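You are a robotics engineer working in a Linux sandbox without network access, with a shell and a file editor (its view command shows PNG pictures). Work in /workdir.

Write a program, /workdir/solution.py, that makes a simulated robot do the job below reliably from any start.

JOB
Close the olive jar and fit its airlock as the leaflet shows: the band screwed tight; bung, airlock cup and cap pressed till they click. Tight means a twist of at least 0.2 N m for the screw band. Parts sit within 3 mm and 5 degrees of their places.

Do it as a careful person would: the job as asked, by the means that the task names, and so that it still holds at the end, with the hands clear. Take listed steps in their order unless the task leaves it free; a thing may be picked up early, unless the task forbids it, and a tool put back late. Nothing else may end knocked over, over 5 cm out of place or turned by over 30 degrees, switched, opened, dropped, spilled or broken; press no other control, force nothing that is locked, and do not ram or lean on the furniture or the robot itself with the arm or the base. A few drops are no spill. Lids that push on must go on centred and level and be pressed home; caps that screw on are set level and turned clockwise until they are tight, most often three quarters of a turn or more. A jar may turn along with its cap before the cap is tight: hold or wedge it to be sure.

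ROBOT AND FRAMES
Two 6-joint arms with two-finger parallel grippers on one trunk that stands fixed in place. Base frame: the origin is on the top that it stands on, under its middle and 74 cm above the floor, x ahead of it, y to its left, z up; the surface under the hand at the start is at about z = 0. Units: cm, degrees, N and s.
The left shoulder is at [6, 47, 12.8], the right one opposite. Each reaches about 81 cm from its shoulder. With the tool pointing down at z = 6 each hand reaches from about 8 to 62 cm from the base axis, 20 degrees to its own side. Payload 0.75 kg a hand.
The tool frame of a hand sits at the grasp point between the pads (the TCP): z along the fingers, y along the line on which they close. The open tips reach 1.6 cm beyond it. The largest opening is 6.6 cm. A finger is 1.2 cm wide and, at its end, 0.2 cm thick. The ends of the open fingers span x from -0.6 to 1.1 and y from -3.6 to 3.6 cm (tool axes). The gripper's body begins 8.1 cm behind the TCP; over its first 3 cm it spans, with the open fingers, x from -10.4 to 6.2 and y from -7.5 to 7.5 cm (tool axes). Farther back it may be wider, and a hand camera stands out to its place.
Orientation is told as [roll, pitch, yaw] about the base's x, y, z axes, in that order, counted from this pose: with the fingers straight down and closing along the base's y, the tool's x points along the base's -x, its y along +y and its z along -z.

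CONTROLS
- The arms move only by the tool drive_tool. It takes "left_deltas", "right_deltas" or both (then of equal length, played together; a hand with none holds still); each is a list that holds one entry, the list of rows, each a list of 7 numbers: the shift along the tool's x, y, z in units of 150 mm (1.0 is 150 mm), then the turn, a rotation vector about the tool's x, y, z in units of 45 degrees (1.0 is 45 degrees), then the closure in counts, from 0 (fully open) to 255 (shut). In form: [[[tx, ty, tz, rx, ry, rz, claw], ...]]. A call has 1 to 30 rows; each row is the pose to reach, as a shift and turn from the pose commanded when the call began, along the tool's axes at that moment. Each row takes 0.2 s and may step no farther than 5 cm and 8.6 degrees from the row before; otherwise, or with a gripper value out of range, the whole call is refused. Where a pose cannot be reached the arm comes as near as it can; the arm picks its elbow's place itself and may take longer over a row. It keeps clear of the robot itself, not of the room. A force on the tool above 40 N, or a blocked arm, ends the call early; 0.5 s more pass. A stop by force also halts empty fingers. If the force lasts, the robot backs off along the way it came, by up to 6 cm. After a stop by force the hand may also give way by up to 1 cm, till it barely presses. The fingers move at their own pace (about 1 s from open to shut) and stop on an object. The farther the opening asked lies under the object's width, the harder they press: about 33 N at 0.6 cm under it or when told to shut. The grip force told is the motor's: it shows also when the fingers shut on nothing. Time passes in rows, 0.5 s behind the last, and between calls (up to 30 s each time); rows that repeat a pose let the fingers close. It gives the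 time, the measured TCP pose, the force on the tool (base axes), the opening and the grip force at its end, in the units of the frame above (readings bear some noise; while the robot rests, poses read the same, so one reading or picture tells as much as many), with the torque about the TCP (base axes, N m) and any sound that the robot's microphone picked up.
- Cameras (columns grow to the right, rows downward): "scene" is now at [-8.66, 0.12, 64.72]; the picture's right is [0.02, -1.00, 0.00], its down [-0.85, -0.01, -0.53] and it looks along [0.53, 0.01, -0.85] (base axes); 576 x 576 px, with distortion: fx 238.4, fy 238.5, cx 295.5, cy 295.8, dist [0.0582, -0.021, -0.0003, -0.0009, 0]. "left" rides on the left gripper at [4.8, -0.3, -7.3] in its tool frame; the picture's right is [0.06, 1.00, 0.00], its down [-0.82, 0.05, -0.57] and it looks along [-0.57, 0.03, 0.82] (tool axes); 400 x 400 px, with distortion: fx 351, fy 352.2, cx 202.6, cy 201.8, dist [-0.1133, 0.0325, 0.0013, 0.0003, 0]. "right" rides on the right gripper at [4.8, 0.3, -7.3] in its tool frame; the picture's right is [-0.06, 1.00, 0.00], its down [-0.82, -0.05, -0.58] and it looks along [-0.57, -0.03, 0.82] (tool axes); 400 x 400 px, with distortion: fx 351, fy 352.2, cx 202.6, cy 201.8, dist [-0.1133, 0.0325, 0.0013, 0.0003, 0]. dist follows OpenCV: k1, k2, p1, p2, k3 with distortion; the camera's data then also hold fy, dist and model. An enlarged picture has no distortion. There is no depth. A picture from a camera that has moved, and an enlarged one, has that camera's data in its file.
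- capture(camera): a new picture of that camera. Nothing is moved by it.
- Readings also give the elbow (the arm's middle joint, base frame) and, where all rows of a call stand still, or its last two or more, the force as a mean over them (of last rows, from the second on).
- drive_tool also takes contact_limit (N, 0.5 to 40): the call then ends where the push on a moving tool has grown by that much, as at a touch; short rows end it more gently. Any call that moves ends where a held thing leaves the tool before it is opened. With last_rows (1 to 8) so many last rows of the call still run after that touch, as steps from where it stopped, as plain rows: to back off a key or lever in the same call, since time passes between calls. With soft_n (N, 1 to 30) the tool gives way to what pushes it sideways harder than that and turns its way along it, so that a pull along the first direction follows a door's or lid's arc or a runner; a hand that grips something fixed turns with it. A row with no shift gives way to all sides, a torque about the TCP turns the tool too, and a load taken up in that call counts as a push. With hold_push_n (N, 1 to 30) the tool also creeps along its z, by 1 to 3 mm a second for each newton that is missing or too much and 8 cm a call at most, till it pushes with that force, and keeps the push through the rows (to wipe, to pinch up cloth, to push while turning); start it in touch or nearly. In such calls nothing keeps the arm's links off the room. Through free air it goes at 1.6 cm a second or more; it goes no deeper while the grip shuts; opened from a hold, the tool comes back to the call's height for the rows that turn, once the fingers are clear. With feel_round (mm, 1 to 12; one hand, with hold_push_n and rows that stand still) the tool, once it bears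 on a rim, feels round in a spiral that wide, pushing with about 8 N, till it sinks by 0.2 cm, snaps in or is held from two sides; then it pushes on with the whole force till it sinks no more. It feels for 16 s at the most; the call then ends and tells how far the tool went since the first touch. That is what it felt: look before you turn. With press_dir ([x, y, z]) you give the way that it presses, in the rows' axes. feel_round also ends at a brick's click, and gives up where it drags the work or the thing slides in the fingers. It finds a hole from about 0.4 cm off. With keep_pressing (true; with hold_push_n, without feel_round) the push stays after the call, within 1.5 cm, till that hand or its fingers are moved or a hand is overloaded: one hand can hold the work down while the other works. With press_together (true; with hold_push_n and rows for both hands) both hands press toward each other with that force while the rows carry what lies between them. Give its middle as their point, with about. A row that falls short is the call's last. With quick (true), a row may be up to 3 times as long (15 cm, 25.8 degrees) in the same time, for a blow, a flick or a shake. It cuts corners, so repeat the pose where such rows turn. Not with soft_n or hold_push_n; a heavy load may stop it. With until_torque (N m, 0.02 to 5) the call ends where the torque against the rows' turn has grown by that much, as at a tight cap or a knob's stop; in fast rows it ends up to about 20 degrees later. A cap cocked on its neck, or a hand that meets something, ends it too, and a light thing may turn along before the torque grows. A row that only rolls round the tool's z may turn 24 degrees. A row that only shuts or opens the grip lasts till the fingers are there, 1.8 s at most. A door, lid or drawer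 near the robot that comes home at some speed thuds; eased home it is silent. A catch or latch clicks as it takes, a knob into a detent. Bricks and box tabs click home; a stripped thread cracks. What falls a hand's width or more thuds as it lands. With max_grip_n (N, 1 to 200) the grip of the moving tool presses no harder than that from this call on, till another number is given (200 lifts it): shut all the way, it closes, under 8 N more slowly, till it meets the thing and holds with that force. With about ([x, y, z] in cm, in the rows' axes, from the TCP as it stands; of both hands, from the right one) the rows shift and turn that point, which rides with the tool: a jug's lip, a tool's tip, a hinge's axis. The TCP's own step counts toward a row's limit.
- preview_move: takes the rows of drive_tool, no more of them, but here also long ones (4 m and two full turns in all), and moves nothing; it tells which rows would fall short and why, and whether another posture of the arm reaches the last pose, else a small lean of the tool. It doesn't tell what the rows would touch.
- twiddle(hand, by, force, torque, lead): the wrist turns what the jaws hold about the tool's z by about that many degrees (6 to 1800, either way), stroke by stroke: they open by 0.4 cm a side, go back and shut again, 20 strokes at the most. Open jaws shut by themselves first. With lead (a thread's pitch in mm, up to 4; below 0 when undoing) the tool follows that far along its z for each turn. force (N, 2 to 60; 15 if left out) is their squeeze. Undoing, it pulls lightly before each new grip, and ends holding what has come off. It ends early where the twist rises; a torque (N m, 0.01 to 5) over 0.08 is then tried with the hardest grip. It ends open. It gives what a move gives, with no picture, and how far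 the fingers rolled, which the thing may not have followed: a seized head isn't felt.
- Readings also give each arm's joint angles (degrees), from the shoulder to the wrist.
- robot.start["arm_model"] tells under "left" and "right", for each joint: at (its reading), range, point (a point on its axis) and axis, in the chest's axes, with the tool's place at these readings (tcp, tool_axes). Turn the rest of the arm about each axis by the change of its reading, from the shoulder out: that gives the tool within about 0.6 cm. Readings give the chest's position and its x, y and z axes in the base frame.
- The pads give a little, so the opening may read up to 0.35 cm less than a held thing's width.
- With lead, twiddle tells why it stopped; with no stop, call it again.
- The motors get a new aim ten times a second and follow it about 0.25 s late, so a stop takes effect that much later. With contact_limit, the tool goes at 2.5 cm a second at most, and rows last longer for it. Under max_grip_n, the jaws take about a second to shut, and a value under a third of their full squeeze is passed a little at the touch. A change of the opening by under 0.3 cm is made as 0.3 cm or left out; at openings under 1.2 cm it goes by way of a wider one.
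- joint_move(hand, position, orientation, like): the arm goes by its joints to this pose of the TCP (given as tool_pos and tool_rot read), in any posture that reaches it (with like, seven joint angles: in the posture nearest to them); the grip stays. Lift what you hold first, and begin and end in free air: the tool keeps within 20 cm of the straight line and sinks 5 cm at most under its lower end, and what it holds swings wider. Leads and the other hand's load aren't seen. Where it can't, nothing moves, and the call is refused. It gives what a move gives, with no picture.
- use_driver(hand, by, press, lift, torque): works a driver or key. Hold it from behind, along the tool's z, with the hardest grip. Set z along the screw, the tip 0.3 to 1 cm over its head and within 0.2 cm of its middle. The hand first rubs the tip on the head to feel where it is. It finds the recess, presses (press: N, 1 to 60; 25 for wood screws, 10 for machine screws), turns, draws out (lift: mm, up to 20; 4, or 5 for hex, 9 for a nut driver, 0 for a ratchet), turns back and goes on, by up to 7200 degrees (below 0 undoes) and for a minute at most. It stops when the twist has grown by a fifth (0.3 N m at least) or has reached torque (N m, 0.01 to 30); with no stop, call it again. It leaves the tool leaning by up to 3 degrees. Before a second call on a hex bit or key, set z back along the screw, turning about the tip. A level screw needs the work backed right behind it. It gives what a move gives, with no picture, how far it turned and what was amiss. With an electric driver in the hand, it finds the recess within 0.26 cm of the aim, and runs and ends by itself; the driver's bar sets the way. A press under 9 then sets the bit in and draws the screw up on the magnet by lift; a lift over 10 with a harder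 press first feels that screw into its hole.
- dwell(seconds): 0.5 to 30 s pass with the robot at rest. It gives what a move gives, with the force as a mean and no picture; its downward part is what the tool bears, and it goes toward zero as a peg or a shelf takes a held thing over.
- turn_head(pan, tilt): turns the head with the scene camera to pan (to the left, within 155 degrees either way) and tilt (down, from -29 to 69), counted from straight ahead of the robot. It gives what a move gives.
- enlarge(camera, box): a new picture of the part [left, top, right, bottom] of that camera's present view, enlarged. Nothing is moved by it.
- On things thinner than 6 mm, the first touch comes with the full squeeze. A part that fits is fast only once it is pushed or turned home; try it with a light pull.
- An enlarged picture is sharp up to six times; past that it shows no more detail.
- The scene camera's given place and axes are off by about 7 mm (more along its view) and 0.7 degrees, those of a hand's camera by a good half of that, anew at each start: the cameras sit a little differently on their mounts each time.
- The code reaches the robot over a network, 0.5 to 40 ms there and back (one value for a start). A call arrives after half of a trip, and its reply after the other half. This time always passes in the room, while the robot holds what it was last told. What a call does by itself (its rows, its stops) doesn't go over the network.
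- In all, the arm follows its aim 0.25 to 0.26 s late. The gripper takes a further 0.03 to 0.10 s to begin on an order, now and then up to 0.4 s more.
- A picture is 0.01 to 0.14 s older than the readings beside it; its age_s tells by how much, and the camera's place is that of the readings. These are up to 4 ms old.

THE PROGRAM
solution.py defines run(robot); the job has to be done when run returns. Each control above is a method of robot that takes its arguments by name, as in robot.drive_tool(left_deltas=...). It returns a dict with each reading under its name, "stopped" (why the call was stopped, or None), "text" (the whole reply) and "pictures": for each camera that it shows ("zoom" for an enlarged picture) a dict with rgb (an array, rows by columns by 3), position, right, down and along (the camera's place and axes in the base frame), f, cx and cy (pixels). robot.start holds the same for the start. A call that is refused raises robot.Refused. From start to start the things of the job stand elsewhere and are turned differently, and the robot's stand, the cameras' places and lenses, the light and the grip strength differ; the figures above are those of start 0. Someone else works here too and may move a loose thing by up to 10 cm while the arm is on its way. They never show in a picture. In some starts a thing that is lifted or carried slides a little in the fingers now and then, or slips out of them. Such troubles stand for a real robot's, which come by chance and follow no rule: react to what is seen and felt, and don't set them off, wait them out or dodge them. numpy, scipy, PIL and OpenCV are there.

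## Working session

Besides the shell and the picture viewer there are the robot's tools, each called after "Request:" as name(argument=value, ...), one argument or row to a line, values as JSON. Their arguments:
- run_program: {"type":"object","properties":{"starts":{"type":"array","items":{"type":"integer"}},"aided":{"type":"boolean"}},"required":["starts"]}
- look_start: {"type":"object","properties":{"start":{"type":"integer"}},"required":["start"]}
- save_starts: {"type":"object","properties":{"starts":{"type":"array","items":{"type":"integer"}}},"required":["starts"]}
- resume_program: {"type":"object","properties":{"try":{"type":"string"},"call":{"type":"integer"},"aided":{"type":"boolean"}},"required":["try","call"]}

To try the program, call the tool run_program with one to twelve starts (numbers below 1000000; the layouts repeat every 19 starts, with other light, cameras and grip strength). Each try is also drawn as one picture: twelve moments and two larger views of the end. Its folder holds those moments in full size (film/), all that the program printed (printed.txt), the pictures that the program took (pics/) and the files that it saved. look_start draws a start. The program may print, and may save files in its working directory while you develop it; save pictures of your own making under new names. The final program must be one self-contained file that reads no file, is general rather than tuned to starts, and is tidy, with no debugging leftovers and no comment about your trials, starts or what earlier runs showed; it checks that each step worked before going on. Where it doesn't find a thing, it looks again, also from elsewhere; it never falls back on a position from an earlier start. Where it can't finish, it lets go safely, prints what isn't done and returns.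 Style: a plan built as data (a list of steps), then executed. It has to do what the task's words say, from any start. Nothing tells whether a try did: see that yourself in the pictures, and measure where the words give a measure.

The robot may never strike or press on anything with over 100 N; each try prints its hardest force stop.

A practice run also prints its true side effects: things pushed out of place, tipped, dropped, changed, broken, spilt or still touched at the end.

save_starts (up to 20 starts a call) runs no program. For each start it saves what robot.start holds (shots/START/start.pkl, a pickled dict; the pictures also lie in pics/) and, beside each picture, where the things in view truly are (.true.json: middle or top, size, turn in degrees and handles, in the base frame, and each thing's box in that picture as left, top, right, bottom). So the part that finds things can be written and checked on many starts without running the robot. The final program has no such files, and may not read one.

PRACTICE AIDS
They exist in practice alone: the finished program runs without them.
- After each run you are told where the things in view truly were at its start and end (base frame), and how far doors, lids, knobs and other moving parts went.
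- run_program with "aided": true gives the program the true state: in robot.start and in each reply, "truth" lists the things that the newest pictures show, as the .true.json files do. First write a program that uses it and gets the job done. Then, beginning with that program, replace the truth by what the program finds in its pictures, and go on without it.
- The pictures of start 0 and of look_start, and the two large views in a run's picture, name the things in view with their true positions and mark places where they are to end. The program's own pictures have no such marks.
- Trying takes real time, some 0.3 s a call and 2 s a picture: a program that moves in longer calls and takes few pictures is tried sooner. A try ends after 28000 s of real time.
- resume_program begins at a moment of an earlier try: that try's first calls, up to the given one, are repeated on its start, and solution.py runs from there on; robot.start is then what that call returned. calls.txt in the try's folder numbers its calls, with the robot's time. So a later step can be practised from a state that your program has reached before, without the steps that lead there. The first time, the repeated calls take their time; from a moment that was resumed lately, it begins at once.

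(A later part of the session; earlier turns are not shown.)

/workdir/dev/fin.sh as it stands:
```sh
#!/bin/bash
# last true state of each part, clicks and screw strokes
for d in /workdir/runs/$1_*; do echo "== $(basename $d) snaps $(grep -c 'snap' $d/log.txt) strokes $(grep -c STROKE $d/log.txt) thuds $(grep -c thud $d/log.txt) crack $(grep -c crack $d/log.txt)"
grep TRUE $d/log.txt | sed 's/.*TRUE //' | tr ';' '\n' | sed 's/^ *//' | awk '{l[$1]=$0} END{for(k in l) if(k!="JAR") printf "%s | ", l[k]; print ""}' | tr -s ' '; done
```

```bash
cd /workdir; dev/fin.sh 079 | cut -c1-420; for s in 412 413 417 419 421 423; do echo "== $s"; grep -B7 "TROUBLE" runs/079_start$s/log.txt | grep -v "stops so far" | cut -c1-200; done
```

```text
== 079_start412 snaps 3 strokes 8 thuds 0 crack 0
bung [ 0. 0. 18.4] tilt 0 | cap [ 0. 0. 24.7] tilt 0 | weight [ 0. 0. 14.4] tilt 0 | lid [ 0. 0. 17.2] tilt 0 | cup [ 0. 0. 21.4] tilt 0 | band [ 0. 0. 16.2] tilt 0 yaw -87.0 | seal [-0.1 0.1 16.3] tilt 0 | float [ 0. -0.1 22.1] tilt 0 | 
== 079_start413 snaps 3 strokes 7 thuds 0 crack 0
bung [-0.1 0. 18.4] tilt 0 | cap [-0.2 0. 24.7] tilt 0 | weight [-0.1 0.2 14.4] tilt 0 | lid [-0.1 0. 17.2] tilt 0 | cup [-0.1 0. 21.4] tilt 0 | band [ 0. 0. 16.2] tilt 0 yaw -87.0 | seal [ 0. 0. 16.3] tilt 0 | float [-0.1 0.1 22.1] tilt 0 | 
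== 079_start414 snaps 3 strokes 7 thuds 0 crack 0
bung [-0.1 0. 18.4] tilt 0 | cap [-0.2 0. 24.7] tilt 0 | weight [-0.1 0. 14.4] tilt 0 | lid [-0.1 0. 17.2] tilt 0 | cup [-0.1 0. 21.4] tilt 0 | band [ 0. 0. 16.2] tilt 0 yaw 78.0 | seal [-0.1 0. 16.3] tilt 0 | float [ 0. -0.1 22.1] tilt 0 | 
== 079_start415 snaps 3 strokes 7 thuds 0 crack 0
bung [-0.1 0. 18.4] tilt 0 | cap [-0.1 -0.1 24.7] tilt 0 | weight [-0.1 0. 14.4] tilt 0 | lid [-0.1 0. 17.2] tilt 0 | cup [-0.1 0. 21.4] tilt 0 | band [ 0. 0. 16.2] tilt 0 yaw 63.0 | seal [ 0. 0. 16.3] tilt 0 | float [ 0.1 0.1 22.1] tilt 0 | 
== 079_start416 snaps 3 strokes 7 thuds 0 crack 0
bung [ 0. 0.1 18.4] tilt 0 | cap [ 0. 0.1 24.7] tilt 0 | weight [ 0.1 0. 14.4] tilt 0 | lid [ 0. 0.1 17.2] tilt 0 | cup [ 0. 0.1 21.4] tilt 0 | band [ 0. 0. 16.2] tilt 0 yaw 139.0 | seal [ 0.1 0. 16.3] tilt 0 | float [ 0.1 0. 22.1] tilt 0 | 
== 079_start417 snaps 3 strokes 7 thuds 0 crack 0
bung [-0.1 0.1 18.4] tilt 0 | cap [-0.1 0. 24.7] tilt 0 | weight [ 0. 0. 14.4] tilt 0 | lid [-0.1 0.1 17.2] tilt 0 | cup [-0.1 0.1 21.4] tilt 0 | band [ 0. 0. 16.2] tilt 0 yaw 131.0 | seal [-0.1 0. 16.3] tilt 0 | float [ 0. 0. 22.1] tilt 0 | 
== 079_start418 snaps 3 strokes 9 thuds 0 crack 0
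bung [-0.1 0.1 18.4] tilt 0 | cap [-0.2 0.1 24.7] tilt 0 | weight [-0.2 0.2 14.4] tilt 0 | lid [-0.1 0.1 17.2] tilt 0 | cup [-0.1 0.1 21.4] tilt 0 | band [ 0. 0. 16.2] tilt 0 yaw -59.0 | seal [ 0. 0. 16.3] tilt 0 | float [ 0. 0.2 22.1] tilt 0 | 
== 079_start419 snaps 3 strokes 7 thuds 0 crack 0
bung [ 0. 0. 18.4] tilt 0 | cap [ 0. -0.1 24.7] tilt 0 | weight [-0.1 0. 14.4] tilt 0 | lid [ 0. 0. 17.2] tilt 0 | cup [ 0. -0.1 21.4] tilt 0 | band [ 0. 0. 16.2] tilt 0 yaw 79.0 | seal [ 0. 0. 16.5] tilt 5 | float [ 0. -0.2 22.1] tilt 0 | 
== 079_start420 snaps 3 strokes 7 thuds 0 crack 0
bung [-0.1 0. 18.4] tilt 0 | cap [-0.1 0. 24.7] tilt 0 | weight [-0.1 0. 14.4] tilt 0 | lid [-0.1 0. 17.2] tilt 0 | cup [-0.1 0. 21.4] tilt 0 | band [ 0. 0. 16.2] tilt 0 yaw -21.0 | seal [ 0. -0.1 16.3] tilt 0 | float [ 0. -0.1 22.1] tilt 0 | 
== 079_start421 snaps 3 strokes 7 thuds 0 crack 0
bung [ 0. -0.1 18.4] tilt 0 | cap [-0.1 -0.2 24.7] tilt 0 | weight [ 0. -0.2 14.4] tilt 0 | lid [ 0. -0.1 17.2] tilt 0 | cup [ 0. -0.1 21.4] tilt 0 | band [ 0. 0. 16.2] tilt 0 yaw 127.0 | seal [ 0. 0. 16.3] tilt 0 | float [ 0. -0.2 22.1] tilt 0 | 
== 079_start422 snaps 3 strokes 7 thuds 0 crack 0
bung [-0.1 0. 18.4] tilt 0 | cap [-0.1 0.1 24.7] tilt 0 | weight [-0.2 0.1 14.4] tilt 0 | lid [-0.1 0. 17.2] tilt 0 | cup [-0.1 0. 21.4] tilt 0 | band [ 0. 0. 16.2] tilt 0 yaw -137.0 | seal [ 0. 0. 16.3] tilt 0 | float [ 0. -0.1 22.1] tilt 0 | 
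== 079_start423 snaps 3 strokes 7 thuds 0 crack 0
bung [ 0.1 -0.1 18.4] tilt 0 | cap [ 0.1 -0.1 24.7] tilt 0 | weight [ 0. 0. 14.4] tilt 0 | lid [ 0.1 -0.1 17.2] tilt 0 | cup [ 0.1 -0.1 21.4] tilt 0 | band [ 0. 0. 16.2] tilt 0 yaw -126.0 | seal [ 0. 0. 16.3] tilt 0 | float [ 0. 0. 22.1] tilt 0 | 
== 412
[131 237] GAUGE band free [ 0.11 -0.12  0.7 ] slant 1.0 sup 0.96 w 6.59
[131 237] screw band
[133 244]   fit#87 band moved [ 0.74 -0.65  0.37] turn [ 0.25  0.22 -0.  ] at [42.    4.76 16.21] sup 0.77 fill 0.71 
[137 250]   fit#88 band moved [ 0.02  0.1  -0.07] turn [-0.14  0.05  0.  ] at [42.03  4.84 16.16] sup 0.84 fill 0.76 
[138 253] bear 2.30 0.0 went [-0.01 -0.17 -2.28] F [3.0, -5.0, 4.0]
[140 255] bear 0.00 10.0 went [-0.05  0.05 -0.05] F [3.5, 2.0, 12.9]
[141 266] STROKE q6 -52.6 p [41.54  4.53 17.52] F [8.3, -6.2, 13.9] [2.1, -1.81, 7.09] M [0.31, -0.49, 0.05] w 5.74 28.6
[143 268] TROUBLE the left arm does not reach its goal
== 413
[166 294] GAUGE band held [0.19 0.11 0.75] slant 1.6 sup 0.97 w 5.69
[168 297] in_place band
[168 297] come_over band
[170 299]    TRUE seal [ 0.   0.  16.3] tilt 0; band [ 0.   0.  16.8] tilt 0 yaw 100.0
[170 299]   fit#79 band moved [ 0.04 -0.23  0.59] turn [-3.51  4.17  0.  ] at [21.88  4.51 15.69] sup 0.95 fill 0.81 rel [ 1.18  1.26 -0.07]
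[170 299]   fit#80 seal+lid moved [ 0.02 -0.2  -0.08] turn [-0.26  0.16  0.  ] at [21.88  4.52 -0.26] sup 0.33 fill 0.92 rel [-0.04 -0.09  0.  ]
[170 299] GAUGE band free [-0.03 -0.29  0.59] slant 5.5 sup 0.95 w 6.59
[170 299] TROUBLE the band does not lie in its place
== 417
[123 219] GAUGE seal free [ 0.21 -0.12  0.04] slant 0.2 sup 0.99 w 4.15
[123 219] put lid
[123 219] take left lid
[125 228]   fit#63 lid moved [-0.64 -0.72  0.39] turn [-2.52 -0.78  0.  ] at [19.91 43.37  0.39] sup 0.85 fill 0.98 
[127 230]   fit#64 lid moved [ 0.32 -0.27  0.12] turn [-0.2  -0.63 -0.  ] at [20.13 43.43  0.39] sup 0.91 fill 0.99 
[129 232]   fit#65 lid moved [ 0.03 -0.02 -0.04] turn [ 0.1  -0.01  0.  ] at [20.11 43.43  0.36] sup 0.91 fill 0.99 
[130 234] TEXT left hand out of reach, approached as far as the arm can: row 2 (row 2: the arm would meet the robot's body; short by 0.7 cm and 0.0 degrees)
[130 234] TROUBLE the left arm does not reach its goal
== 419
[171 351] GAUGE band held [0.   0.2  0.77] slant 3.5 sup 0.99 w 5.68
[173 356] in_place band
[173 356] come_over band
[175 358]    TRUE band [ 0.   0.  16.8] tilt 0 yaw -79.0
[175 358]   fit#119 band moved [-0.3   0.32  0.6 ] turn [ 1.6   4.48 -0.  ] at [26.76  4.11 16.37] sup 0.98 fill 0.81 rel [ 1.61 -0.79 -0.05]
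[175 358]   fit#120 seal+lid moved [-0.17  0.11  0.23] turn [ 0.01 -0.06  0.  ] at [26.97  3.88  0.72] sup 0.25 fill 0.94 rel [-0.2   0.23  0.  ]
[175 358] GAUGE band free [-0.37  0.34  0.6 ] slant 4.8 sup 0.98 w 6.59
[175 358] TROUBLE the band does not lie in its place
--
[385 808]   fit#304 cup moved [-0.14 -0.36 -0.03] turn [ 2.87 -0.51 -0.15] at [27.14  5.85 21.17] sup 0.55 fill 1.00 
[385 808]   fit#305 cup moved [-0.01  0.2  -0.08] turn [-4.92 -0.2  -0.44] at [27.62  6.84 20.93] sup 0.47 fill 1.00 
[385 808]   fit#306 cup moved [-0.2  -0.46  0.1 ] turn [ 5.21 -1.9  -0.1 ] at [27.    5.47 21.44] sup 0.37 fill 1.00 
[385 808]   fit#307 cup moved [-0.48 -1.2  -0.01] turn [ 2.71 -1.04 -0.  ] at [27.37  6.35 21.21] sup 0.52 fill 0.96 
[385 808]   fit#308 cup moved [-0.34 -0.51 -0.24] turn [ 0.93 -1.05  0.52] at [26.68  4.8  21.56] sup 0.33 fill 0.99 
[385 808]   fit#309 cup moved [-0.65 -1.21 -0.01] turn [-0.05 -0.05 -0.06] at [27.33  6.65 21.33] sup 0.38 fill 0.93 
[385 808]   fit#310 bung moved [-0.04  0.03 -0.02] turn [-0.01 -0.01 -0.  ] at [27.55  6.55  0.84] sup 0.97 fill 0.92 rel [-0.11 -0.05  0.  ]
[385 808] TROUBLE the right arm does not reach its goal
--
[542 1122] bear 2.21 3.0 went [ 0.08 -0.13 -2.34] F [-0.5, 1.5, 4.7]
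[543 1122]    TRUE cap [ 0.2 -0.3 25.1] tilt 18
[543 1122]   fit#400 cap moved [-0.07  0.03  0.56] turn [2.68 3.37 0.02] at [26.53  5.08 25.03] sup 0.30 fill 0.73 rel [ 1.71 -1.42 -0.1 ]
[543 1122]   fit#401 cap moved [ 0.01 -0.08  0.09] turn [-4.65 -3.03 -0.  ] at [26.68  4.89 24.55] sup 0.35 fill 0.71 rel [-1.14  1.86 -0.08]
[543 1122]   fit#402 cap moved [ 0.01 -0.1   0.72] turn [ 2.79  0.68 -0.16] at [26.56  5.09 25.22] sup 0.99 fill 0.84 rel [ 2.94 -6.42 -1.05]
[543 1122]   fit#403 bung+cup moved [-0.04 -0.01  0.09] turn [-0.13  0.14  0.  ] at [26.48  5.1   0.71] sup 0.88 fill 0.92 rel [ 0.02 -0.06  0.  ]
[543 1122] GAUGE cap held [ 0.03 -0.06  0.52] slant 16.9 sup 0.99 w 4.16
[545 1125] TROUBLE the cap does not go into its place
== 421
[73 128] GAUGE weight free [ 0.07 -0.2   0.  ] slant 0.9 sup 0.86 w 2.26
[73 128] put seal
[73 128] take left seal
[75 135]   fit#41 seal moved [ 0.25 -0.45  0.25] turn [ 0.42  0.33 -0.  ] at [18.78 23.94  0.25] sup 0.96 fill 0.98 
[77 137]   fit#42 seal moved [-0.03  0.13 -0.06] turn [-0.03  0.18 -0.  ] at [18.79 24.02  0.22] sup 0.98 fill 0.95 
[79 141] STOP stopped in row 1 (left hand): the force on the tool passed its limit at 40 N (the readings are from after the stop); the commanded pose is now the measured one
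[79 141] TROUBLE the left arm stopped in row 1 (left hand): the force on the tool passed its limit at 40 N (the readings are from after the stop); the commanded pose is now the measured one
--
[269 506] take right bung
[272 515]    TRUE band [ 0.   0.  16.2] tilt 0 yaw 127.0
[272 515]   fit#107 bung moved [0.31 2.17 0.44] turn [ 3.44  1.11 -0.  ] at [ 23.22 -26.5    0.45] sup 0.96 fill 0.95 
[274 517]   fit#108 bung moved [0.15 0.   0.11] turn [ 0.01  0.02 -0.  ] at [ 23.54 -27.03   0.34] sup 0.04 fill 0.00 
[274 517] TROUBLE the bung is not where it was expected
--
[544 1040] bear 2.81 3.0 went [-0.11  0.14 -3.38] F [-3.2, -7.0, -0.7]
[545 1040]    TRUE cap [ 0.  -0.2 24.8] tilt 2
[545 1040]   fit#302 cap moved [-0.03 -0.19  0.25] turn [ 2.89 -3.49  0.09] at [29.94  2.84 24.65] sup 0.99 fill 0.97 rel [-0.89 -0.06 -0.02]
[545 1040]   fit#303 bung+cup moved [-0.01 -0.02  0.01] turn [ 0.25 -0.53  0.  ] at [30.24  3.07  0.44] sup 0.82 fill 0.84 rel [-0.07 -0.12  0.  ]
[545 1040] GAUGE cap held [-0.07 -0.13  0.24] slant 1.8 sup 0.99 w 3.9
[547 1043] TROUBLE the right arm does not reach its goal
== 423
[72 131]   fit#36 seal moved [ 0.1  -0.18  0.06] turn [-0.06 -0.24  0.  ] at [17.54  6.03 15.86] sup 0.95 fill 0.94 rel [-0.16  0.2  -0.  ]
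[72 131]   fit#37 jar moved [ 0.06  0.04 -0.25] turn [-0.08  0.05  0.  ] at [17.49  6.23 -0.35] sup 0.51 fill 0.75 rel [ 0.04 -0.22  0.  ]
[72 131] GAUGE seal free [ 0.1  -0.18  0.06] slant 0.2 sup 0.95 w 4.23
[72 131] put lid
[72 131] take right lid
[75 143]   fit#38 lid moved [0.31 0.96 0.12] turn [ 3.83  4.5  -0.  ] at [43.78 -3.43  0.13] sup 0.91 fill 0.89 
[77 146]   fit#39 lid moved [-0.02 -0.11  0.01] turn [0.06 0.11 0.  ] at [44.45 -4.12  0.13] sup 0.05 fill 0.05 
[77 146] TROUBLE the lid is not where it was expected
--
[255 492]   fit#149 cup moved [ 1.38  1.17 -0.32] turn [-0.81  0.92 -0.04] at [  8.09 -11.41   0.35] sup 0.78 fill 0.92 
[255 492]   fit#150 cup moved [ 1.37  1.17 -0.2 ] turn [-3.3   3.74  0.11] at [  8.07 -11.41   0.66] sup 0.72 fill 0.92 
[255 492]   fit#151 cup moved [ 1.34  1.2  -0.71] turn [ 3.36 -3.83 -0.01] at [  8.05 -11.38  -0.09] sup 0.75 fill 0.93 
[257 497]   fit#152 cup moved [-0.1  -0.08 -0.03] turn [ 0.21 -0.24 -0.4 ] at [  1.41 -17.19   0.6 ] sup 0.73 fill 0.96 
[259 500]   fit#153 cup moved [ 0.02 -0.02  0.04] turn [-0.14  0.16  0.02] at [  1.42 -17.23   0.67] sup 0.86 fill 0.96 
[263 506]   fit#154 cup moved [-0.12  0.04  0.01] turn [-0.55  0.65 -0.36] at [  1.28 -16.6    2.85] sup 0.90 fill 0.98 
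[263 506] approach left cup
[263 506] TROUBLE there is no free way for the left arm
```

```bash
cd /workdir && for s in 418 422; do echo "== $s"; grep -E "GAUGE weight|TRUE.*weight|JAR" runs/079_start$s/log.txt | grep -oE "^\[[0-9 ]+\]|GAUGE weight.*|weight \[[^]]*\] tilt [0-9]+|JAR.*" | tr '\n' ' ' | sed 's/\[\([0-9]* [0-9]*\)\]/\n[\1]/g'; echo; done
```

```text
== 418

[3 6] JAR [35.8, -1.9, 8.3, -153.0, 0] 
[13 42] JAR [34.2, -1.2, 8.3, -155.0, 0] 
[21 78] JAR [31.8, -0.3, 8.3, -157.0, 0] 
[36 118] weight [-1.6  1.9 25.7] tilt 7 
[39 123] weight [-0.1  0.1 19.4] tilt 1 
[42 128] weight [-0.1  0.1 18.3] tilt 2 
[47 137] weight [-0.1  0.  18.5] tilt 2 
[49 141] weight [-0.1 -0.1 14.5] tilt 1 
[49 141] GAUGE weight held [-0.06 -0.08  0.05] slant 0.2 sup 0.81 w 1.65 
[54 147] weight [-0.2 -0.1 14.4] tilt 0 
[54 147] GAUGE weight free [-0.1  -0.04  0.03] slant 1.1 sup 0.91 w 2.25 
[161 342] weight [-0.1 -0.1 14.4] tilt 0 
[223 470] weight [-0.2  0.1 14.4] tilt 0 JAR [31.8, -0.4, 8.3, -157.0, 0] 
[234 497] weight [-0.1  0.1 14.4] tilt 0 JAR [31.9, -0.6, 8.3, -160.0, 0] 
[269 571] weight [-0.2  0.2 14.4] tilt 0 JAR [32.0, -0.7, 8.3, -161.0, 0] 
[281 598] JAR [32.0, -0.7, 8.3, -162.0, 0] 
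[305 653] weight [-0.1  0.2 14.4] tilt 0 JAR [32.1, -0.9, 8.3, -165.0, 0] 
[329 696] JAR [32.2, -1.0, 8.3, -164.0, 0] 
[333 700] weight [-0.2  0.2 14.4] tilt 0 
[391 821] weight [-0.1  0.2 14.4] tilt 0 
[470 974] weight [-0.1  0.2 14.4] tilt 0 
[486 999] weight [-0.2  0.2 14.4] tilt 0 
== 422

[3 6] JAR [24.5, 10.4, 8.3, 9.0, 0] 
[20 49] weight [-3.3 -1.9 26.1] tilt 1 
[23 54] weight [ 0.1 -0.2 19.7] tilt 1 
[26 58] weight [ 0.   0.1 18.2] tilt 0 
[28 62] weight [-0.1  0.1 14.5] tilt 0 
[28 62] GAUGE weight held [-0.14  0.06  0.  ] slant 0.6 sup 0.90 w 1.66 
[33 68] weight [-0.1  0.1 14.4] tilt 0 
[33 68] GAUGE weight free [-0.13  0.06  0.  ] slant 0.2 sup 0.93 w 2.26 
[164 333] weight [-0.1  0.1 14.4] tilt 0 
[208 406] weight [-0.2  0.1 14.4] tilt 0 JAR [24.5, 10.4, 8.3, 8.0, 0] 
[233 457] JAR [24.5, 10.5, 8.3, 8.0, 0] 
[255 502] JAR [24.5, 10.5, 8.3, 7.0, 0] 
[266 519] JAR [24.4, 10.5, 8.3, 6.0, 0] 
[275 536] weight [-0.2  0.1 14.4] tilt 0 
[350 676] weight [-0.2  0.1 14.4] tilt 0 
[442 837] weight [-0.2  0.1 14.4] tilt 0 
[502 942] weight [-0.2  0.1 14.4] tilt 0 
```

```bash
cd /workdir && ls && wc -l src/*.py && cat dev/mk.sh && grep -n -i seal runs/079_start419/log.txt | head -60
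```

```text
__pycache__
dev
m1.png
m2.png
pics
runs
shots
solution.py
src
src_023
start0
    73 src/a_head.py
    48 src/b_parts.py
   471 src/c_vision.py
   142 src/d_chart.py
   365 src/e_arm.py
   103 src/f_room.py
    87 src/g_plan.py
   677 src/h_job.py
  1966 total
#!/bin/bash
cd /workdir; cat src/[a-y]_*.py dev/dbg.py "${@/#/dev/}" > solution.py; python3 -m py_compile solution.py
3:[6 7] SURVEY jar[26.34  5.8 ]s0:0.91 lid[18.39 35.52]s0:0.98 bung[15.48 -4.  ]s0:0.97 seal[13.24 14.98]s0:0.96 float[ 30.1 -19.1]s0:0.96 band[34.   27.56]s0:0.95 weight[39.19 17.62]s0:0.93 cup[ 40.92 -31.36]s90:0.91 cap[39.07  2.15]s0:0.73 fix 156
50:[32 77] put seal
51:[32 77] take left seal
52:[34 84]   fit#34 seal moved [ 0.24 -1.39  0.55] turn [ 0.16  0.65 -0.  ] at [13.48 13.59  0.55] sup 0.97 fill 0.98 
53:[36 87]   fit#35 seal moved [ 0.34 -0.12  0.02] turn [ 0.03 -0.24 -0.  ] at [13.89 13.46  0.61] sup 0.98 fill 0.97 
54:[38 89]   fit#36 seal moved [ 0.04 -0.06  0.02] turn [-0.04 -0.07  0.  ] at [13.92 13.4   0.63] sup 0.97 fill 0.96 
55:[42 94]   fit#37 seal moved [ 0.09 -0.16  0.07] turn [-1.21 -0.35 -0.  ] at [13.83 13.95  4.32] sup 0.93 fill 0.93 
56:[42 94] approach left seal
57:[44 98]    TRUE seal [-5.7 -2.5 26.3] tilt 2
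58:[44 98]   fit#38 seal moved [-0.02  0.03 -0.05] turn [ 0.04 -0.02  0.  ] at [21.49  1.72 26.74] sup 0.95 fill 0.92 
60:[44 98] align left seal
61:[47 104]    TRUE seal [-0.3 -0.2 18.6] tilt 0
62:[47 104]   fit#40 seal moved [ 0.03 -0.02  0.01] turn [ 0.14 -0.05 -0.  ] at [27.09  3.93 18.93] sup 0.94 fill 0.90 
64:[49 106]    TRUE seal [-0.1  0.  17.3] tilt 1
65:[49 106]   fit#42 seal moved [-0.04  0.   -0.01] turn [0.02 0.07 0.  ] at [27.37  4.21 17.66] sup 0.93 fill 0.87 
68:[51 108]    TRUE seal [-0.1  0.  16.7] tilt 9
69:[51 108]   fit#44 seal moved [-0.   -0.03  0.26] turn [0.55 8.96 0.01] at [27.3   4.19 17.04] sup 0.89 fill 0.86 rel [ 2.51 -0.11 -0.19]
71:[51 108] GAUGE seal held [-0.   -0.11  0.09] slant 8.8 sup 0.89 w 0.71
72:[54 112] in_place seal
73:[54 112] come_over seal
74:[56 114]    TRUE seal [-0.1  0.  16.6] tilt 7
75:[56 114]   fit#46 seal moved [-0.04 -0.04  0.16] turn [ 4.74  6.22 -0.  ] at [27.24  4.23 16.96] sup 0.98 fill 0.93 rel [ 1.83 -1.31 -0.15]
77:[56 114] GAUGE seal free [ 0.01 -0.14  0.69] slant 7.8 sup 0.98 w 1.53
78:[56 114] flatten seal
79:[56 114] come_over seal
81:[63 127]   fit#48 seal moved [-0.05 -0.04  0.15] turn [ 4.52  5.87 -0.  ] at [27.24  4.23 16.96] sup 0.97 fill 0.94 
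83:[68 134]   fit#49 seal moved [-0.1   0.02  0.23] turn [ 5.83  5.13 -0.  ] at [27.19  4.3  17.04] sup 0.97 fill 0.94 rel [ 1.58 -1.7  -0.15]
85:[68 134] GAUGE seal free [-0.14  0.06  0.23] slant 7.8 sup 0.97 w 4.21
87:[76 148]   fit#51 seal moved [-0.01 -0.02 -0.03] turn [-0.13 -0.22 -0.01] at [27.18  4.27 17.01] sup 0.95 fill 0.88 
89:[83 158]    TRUE seal [-0.1  0.  16.4] tilt 2
90:[83 158]   fit#52 seal moved [-0.16  0.04 -0.01] turn [-0.48 -0.95  0.  ] at [27.17  4.27 16.8 ] sup 0.96 fill 0.93 rel [-0.11  0.1  -0.  ]
92:[83 158] GAUGE seal free [ 0.16 -0.17  0.41] slant 1.1 sup 0.96 w 4.2
101:[93 180]   fit#58 seal moved [-0.3   0.11  0.05] turn [-0.58 -0.78  0.  ] at [27.25  4.18  0.96] sup 0.90 fill 0.89 rel [-3.52 -0.83  0.  ]
109:[97 187]   fit#64 seal moved [ 0.32 -0.18 -0.31] turn [-0.18 -0.33  0.  ] at [27.28  4.23  0.6 ] sup 0.92 fill 0.78 rel [-0.21  0.23  0.  ]
112:[103 199]   fit#66 seal moved [ 0.01 -0.03  0.25] turn [0. 0. 0.] at [27.17  4.27  0.85] sup 0.80 fill 0.65 rel [-0.05  0.09  0.  ]
115:[110 213]   fit#68 seal moved [0.02 0.02 0.02] turn [ 0.  0. -0.] at [27.19  4.29  0.88] sup 0.87 fill 0.82 rel [ 0.27 -0.04  0.  ]
122:[116 224]   fit#74 seal moved [-0.01  0.03  0.02] turn [ 0.  0. -0.] at [27.18  4.32  0.89] sup 0.87 fill 0.77 rel [ 0.03 -0.02  0.  ]
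133:[118 228]   fit#83 seal moved [-0.1   0.07 -0.36] turn [-0.02  0.01  0.  ] at [27.08  4.38  0.54] sup 0.89 fill 0.00 rel [ 0.08 -0.1   0.  ]
138:[123 236]   fit#85 seal moved [-0.28  0.13  0.27] turn [ 0.03 -0.05  0.  ] at [26.92  4.46  1.17] sup 0.46 fill 0.00 rel [ 0.18 -0.07  0.  ]
149:[133 256]   fit#90 seal+lid moved [-0.21 -0.35 -0.42] turn [-1.83 -0.68  0.  ] at [27.18  3.43  0.48] sup 0.95 fill 1.00 rel [-1.25  3.07  0.01]
153:[135 259]   fit#92 seal+lid moved [ 0.18 -0.1   0.22] turn [ 0.08 -0.26  0.  ] at [27.13  4.18  0.56] sup 0.97 fill 0.97 rel [-0.04  0.17  0.  ]
156:[137 262]   fit#94 seal+lid moved [ 0.04 -0.05 -0.  ] turn [ 0.01  0.01 -0.  ] at [27.07  4.1   0.56] sup 1.00 fill 0.95 rel [-0.09  0.01  0.  ]
159:[140 267]   fit#96 seal+lid moved [-0.01  0.01 -0.13] turn [ 0.03  0.02 -0.  ] at [27.06  4.12  0.43] sup 1.00 fill 0.92 rel [ 0.06 -0.04  0.  ]
163:[142 269]   fit#98 seal+lid moved [ 0.04 -0.02  0.16] turn [-0.14 -0.02  0.  ] at [27.11  4.05  0.59] sup 0.94 fill 0.82 rel [ 0.03 -0.1   0.  ]
167:[145 289]    TRUE weight [-0.1  0.  14.6] tilt 2; seal [ 0.  -0.1 16.5] tilt 1; lid [ 0.  -0.1 17.4] tilt 1; band [ 0.1 -0.2 16.9] tilt 2 yaw -78.0; JAR [28.1, 5.0, 8.4, -153.0, 2]
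169:[145 289]   fit#100 seal+lid moved [ 0.07 -0.05 -0.06] turn [-0.05  0.04  0.  ] at [27.12  4.04  0.37] sup 0.29 fill 0.85 rel [ 0.32 -0.51  0.  ]
172:[149 295]    TRUE seal [ 0.   0.  16.5] tilt 5; lid [ 0.1 -0.2 17.4] tilt 5; band [-0.2  0.  19.1] tilt 4 yaw -79.0; JAR [28.0, 5.2, 8.3, -153.0, 0]
174:[149 295]   fit#102 seal+lid moved [0.01 0.06 0.31] turn [-0.15 -3.01  0.  ] at [27.97  4.13  0.76] sup 0.68 fill 0.93 rel [ 0.11 -0.22  0.03]
175:[149 295]   fit#103 seal+lid moved [ 0.22 -0.41  0.12] turn [-1.72  0.24  0.02] at [27.21  4.47  0.57] sup 0.64 fill 0.91 rel [-0.15  0.21  0.01]
176:[149 295]   fit#104 seal+lid moved [ 0.31 -0.23  0.28] turn [ 2.06 -1.12 -0.14] at [26.43  4.5   0.74] sup 0.72 fill 0.91 rel [-0.21  0.11  0.03]
177:[149 295]   fit#105 seal+lid moved [-0.02  0.14  0.42] turn [ 1.22 -2.06  0.14] at [27.66  3.34  0.89] sup 0.68 fill 0.93 rel [ 0.12 -0.26  0.03]
178:[149 295]   fit#106 seal+lid moved [ 0.04 -0.23  0.23] turn [1.03 2.45 0.07] at [27.65  4.19  0.67] sup 0.67 fill 0.91 rel [-0.02  0.08  0.01]
181:[154 307]   fit#108 seal+lid moved [ 0.01 -0.22 -0.14] turn [0.01 0.01 0.  ] at [26.93  3.96  0.6 ] sup 0.61 fill 0.84 rel [-0.28  0.58  0.  ]
184:[160 318]   fit#110 seal+lid moved [ 0.1  -0.1   0.01] turn [ 0. -0.  0.] at [27.04  3.85  0.62] sup 0.56 fill 0.79 rel [-0.37  0.5   0.  ]
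187:[166 330]   fit#112 seal+lid moved [ 0.09 -0.09 -0.12] turn [ 0.01  0.01 -0.  ] at [27.12  3.76  0.5 ] sup 0.47 fill 0.76 rel [-0.31  0.38  0.  ]
191:[168 332]   fit#114 seal+lid moved [ 0.12 -0.08  0.18] turn [-0.02  0.05  0.  ] at [27.23  3.68  0.68] sup 0.33 fill 0.85 rel [-0.26  0.26  0.  ]
199:[171 351]   fit#118 seal+lid moved [ 0.25 -0.2   0.01] turn [ 0.05  0.11 -0.  ] at [27.34  3.58  0.51] sup 0.30 fill 0.88 rel [-0.25  0.4   0.  ]
205:[175 358]   fit#120 seal+lid moved [-0.17  0.11  0.23] turn [ 0.01 -0.06  0.  ] at [26.97  3.88  0.72] sup 0.25 fill 0.94 rel [-0.2   0.23  0.  ]
213:[185 382]   fit#124 seal+lid+band moved [-0.54  0.47  0.6 ] turn [ 0.    0.01 -0.  ] at [26.58  4.23  1.1 ] sup 0.52 fill 0.86 
214:[185 382]   fit#125 seal+lid+band moved [-0.6   0.51 -0.2 ] turn [ 0.    0.01 -0.  ] at [26.53  4.27  0.3 ] sup 0.52 fill 0.82 
```

```bash
cd /workdir && cat src/a_head.py src/b_parts.py src/g_plan.py
```

```text
"""Close the olive jar and fit its airlock, in the order of the leaflet.

Every part is a surface of revolution.  Its pose is found by fitting the edges of its model to a
picture.  The hand's camera sees the held part and its seat at once, so the errors of the arm's
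readings drop out of the alignment.  Units: cm, degrees, N.
"""
from contextlib import suppress
from copy import copy
from dataclasses import dataclass, field, replace
from functools import partial
from itertools import chain, product

import cv2
import numpy as np
from scipy.ndimage import map_coordinates
from scipy.spatial.transform import Rotation

UP = np.array([0.0, 0.0, 1.0])


# ---------------------------------------------------------------- geometry

def unit(v):
    v = np.asarray(v, float)
    return v / np.maximum(np.linalg.norm(v, axis=-1, keepdims=True), 1e-12)


def turn(vector):
    """Rotation matrix of a rotation vector in degrees."""
    return Rotation.from_rotvec(np.radians(vector)).as_matrix()


def turn_vector(matrix):
    return np.degrees(Rotation.from_matrix(matrix).as_rotvec())


def angle(a, b):
    return float(np.degrees(np.arctan2(np.linalg.norm(np.cross(a, b)), np.dot(a, b))))


def swing(a, b):
    """Smallest rotation vector that takes direction a to direction b."""
    return unit(np.cross(a, b)) * angle(a, b)


def heading(degrees):
    return np.array([np.cos(np.radians(degrees)), np.sin(np.radians(degrees)), 0.0])


def slanted(slant, azimuth):
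    """The direction so many degrees from upright, towards an azimuth."""
    return np.cos(np.radians(slant)) * UP + np.sin(np.radians(slant)) * heading(azimuth)


def bearing(v):
    return float(np.degrees(np.arctan2(v[1], v[0])))


def flat(v):
    return np.asarray(v, float) * (1, 1, 0)


def sideways(v):
    return float(np.hypot(v[0], v[1]))


def spread(points, reach):
    return np.vstack([points + step for step in np.vstack([np.eye(3), -np.eye(3)]) * reach])


def ramp(x, low, high):
    return np.clip((x - low) / (high - low), 0.0, 1.0)

# ---------------------------------------------------------------- the parts

@dataclass(frozen=True)
class Shape:
    """A part as it looks."""
    profile: tuple              # closed and counter-clockwise, as (radius, height)
    tint: tuple                 # logs against the table: red over green, blue over green, least brightness
    rests: tuple = (0,)         # slants of its axis with which it can rest on a level top, the usual one first
    ovals: tuple = (0.0,)       # shares of its width by which it may give in a grip

    @property
    def radius(self):
        return max(r for r, _ in self.profile)

    @property
    def height(self):
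        return max(z for _, z in self.profile)

    def foot_height(self, slant):
        """How high its foot is when it touches a level top at that slant."""
        return max(r * np.sin(np.radians(slant)) - z * np.cos(np.radians(slant)) for r, z in self.profile)


SHAPES = {
    "glass": Shape(((0, 0), (5.3, 0), (5.75, 0.5), (5.75, 11.3), (4.9, 12.9), (2.6, 14.2), (2.6, 16.5), (0, 16.5)),
                   (-0.13, 0.1, -1.6)),
    "jar": Shape(((2.27, 16.49), (2.6, 16.49), (2.6, 16.5), (2.27, 16.5)), (-0.13, 0.33, -0.35)),
    "weight": Shape(((0, 0), (1.95, 0), (2.1, 0.15), (2.1, 0.9), (0.7, 0.9), (0.7, 1.7), (0.9, 1.86), (0.9, 2.5),
                     (0.75, 2.65), (0, 2.65)),
                    (-0.42, 0.76, -1.6), (0, 127, 180)),
    "seal": Shape(((1.88, 0), (2.08, 0), (2.18, 0.1), (2.18, 0.6), (2.6, 0.6), (2.6, 0.8), (1.88, 0.8)),
                  (0.55, -0.55, -1.6), (0, 180)),
    "lid": Shape(((0.95, 0), (1.7, 0), (1.82, 0.12), (1.82, 0.6), (2.6, 0.6), (2.6, 0.78), (1.29, 0.78), (1.29, 2.2),
                  (1.05, 2.2), (0.95, 2.1)),
                 (-0.13, 0.28, -1.6), (0, 133, 180)),
    "band": Shape(((2.72, 0), (3.0, 0), (3.0, 1.68), (2.88, 1.8), (2.2, 1.8), (2.2, 1.61), (2.72, 1.61)),
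                  (0.18, -0.8, -1.6), (0, 90, 180)),
    "bung": Shape(((0.48, 0), (0.8, 0), (0.92, 0.2), (0.92, 1.2), (1.4, 1.2), (1.4, 2.5), (1.3, 2.6), (0.615, 2.6),
                   (0.48, 2.465)),
                  (1.05, 0.0, -1.6), (0, 64, 90, 180), (0.0, 0.07, 0.14, 0.2, 0.26, 0.31)),
    "cup": Shape(((0, 0), (0.32, 0), (0.44, 0.12), (0.44, 1.8), (1.72, 1.8), (1.8, 1.88), (1.8, 7.02), (1.67, 7.02),
                  (1.61, 6.96), (1.61, 2.0), (0, 2.0)),
                 (-0.21, 0.35, -1.6), (90, 180)),
    "float": Shape(((0.945, 0), (1.1, 0), (1.1, 3.27), (0.97, 3.4), (0, 3.4), (0, 3.2), (0.945, 3.2)),
                   (0.01, -0.98, -1.6), (0, 90, 180)),
    "cap": Shape(((1.85, 0), (2.09, 0), (2.09, 1.13), (2.02, 1.2), (0, 1.2), (0, 1.0), (1.85, 1.0)),
                 (-0.98, -0.45, -1.6), (0, 90, 180)),
}


# ---------------------------------------------------------------- the plan

@dataclass(frozen=True)
class Part:
    """How a part is held and where it belongs."""
    name: str
    seat: float                 # height of its foot above the jar's when it is home
    entry: float                # the same where it first meets what lies below
    sits_on: tuple              # what the camera aims by; it goes into or over the last of them
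    pinch: float                # where the pads take it, above its foot
    width: float                # how wide it is there
    force: float                # the grip
    upset: tuple                # pinch, width and grip when it has fallen over
    push: float = 0.0           # the push with which it is set in
    feel: float = 0.0           # how many mm wide the hand feels round if it catches on a rim
    short: float = 0.0          # how far above its seat the hand stops
    proud: float = 0.4          # how high it may still stand when it is let go
    play: float = 0.4           # how far off the axis it may be then
    astray: float = 0.45        # how far off the axis it may be once it is let go
    askew: float = 8.0          # how far from upright it may be then
    release: float = 1.0        # how far the fingers open to let it go
    tips: float = 0.0           # the opening with which the finger tips press on its top
    bore: float = 0.0           # its inner radius, if it is held by its wall
    bite: float = 0.4           # how far the finger tips pass the pinch
    past: tuple = (0.5, 3.3, 11.0)      # where in the tool's frame the camera sees the jar's top past it
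    look: tuple = (1.6, 0.0)            # how far above its entry and how far back it waits for a close look
    hover: float = 0.45                 # how far above its entry it is brought into line
    pitches: tuple = (15, 20, 25, 30, 10, 5, 0)     # angles between its axis and the tool, the best first

    @property
    def top(self):
        return self.seat + SHAPES[self.name].height

    @property
    def aside(self):
        """The pinch's distance from its axis."""
        return self.bore and self.bore + self.width / 2

    def suiting(self, body):
        """The hold for the way the body lies."""
        return replace(self, **dict(zip(("pinch", "width", "force"), self.upset))) if body.upset else self

    def gape(self, body):
        """How far the fingers open to take the body: only a little where it lies down in something."""
        sunk = not body.loose and body.at(self.pinch)[2] < self.entry
        return min(self.width + (self.release if sunk else 2.2), FULL_OPENING)

    def pose(self, body, axes, clear=0.0):
        """The TCP's pose for holding the body, raised by clear."""
        pinch = body.at(self.pinch) + self.aside * axes[:, 1]
        return pinch - (FINGER_TIP - self.bite) * axes[:, 2] + clear * UP, axes


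PARTS = {part.name: part for part in (
    Part("weight", 13.08, 16.5, ("jar",), 1.9, 1.8, 30.0, (0.45, 4.2, 8.0),
         proud=0.6, play=0.2, astray=0.28, askew=5.0, release=0.6, pitches=(5, 10, 15, 0, 20, 25)),
    Part("seal", 15.9, 16.5, ("jar",), 0.75, 0.72, 8.0, (0.22, 0.3, 15.0),
         push=6.0, proud=1.0, play=0.45, askew=12.0, release=0.8, tips=4.2, bore=1.88),
    Part("lid", 16.1, 16.7, ("seal",), 1.65, 2.58, 30.0, (0.69, 5.2, 8.0),
         push=4.0, feel=2.0, proud=0.15, play=0.3, askew=3.5),
    Part("band", 15.27, 16.9, ("seal", "lid"), 0.85, 6.0, 30.0, (0.45, 6.0, 15.0),
         feel=3.0, short=0.65, proud=0.92, play=0.3, askew=5.0, past=(-3.0, 0.0, 6.5),
         pitches=(5, 0, 10, -10, -15, -20, 15, 20, 25)),
    Part("bung", 17.1, 18.3, ("band", "lid"), 1.9, 2.8, 30.0, (1.7, 2.8, 8.0),
         feel=4.0, short=0.55, proud=0.85, askew=12.0, tips=1.7),
    Part("cup", 17.9, 19.7, ("bung",), 2.45, 3.6, 15.0, (2.6, 3.6, 8.0),
         short=0.1, proud=1.2, play=0.7, astray=0.9, release=1.5, tips=3.15, bite=0.8,
         past=(-1.0, 4.5, 11.0), look=(0.6, 2.0), pitches=(55, 60)),
    Part("float", 20.35, 24.9, ("bung", "cup"), 3.1, 2.2, 8.0, (2.0, 2.2, 8.0),
         short=2.15, proud=2.8, play=0.13, astray=0.8, release=0.4),
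    Part("cap", 23.98, 24.9, ("bung", "cup"), 0.8, 4.18, 8.0, (0.3, 4.18, 8.0),
         push=3.0, proud=0.7, tips=2.5, hover=1.25),
)}
ORDER = list(PARTS)

PLAN = [
    ("put", "weight"),
    ("put", "seal"), ("flatten", "seal"),
    ("put", "lid"),
    ("put", "band"), ("screw", "band"),
    ("put", "bung"), ("click", "bung"),
    ("put", "cup"), ("click", "cup"),
    ("put", "float"), ("centre", "float"),
    ("put", "cap"), ("click", "cap"),
]
```

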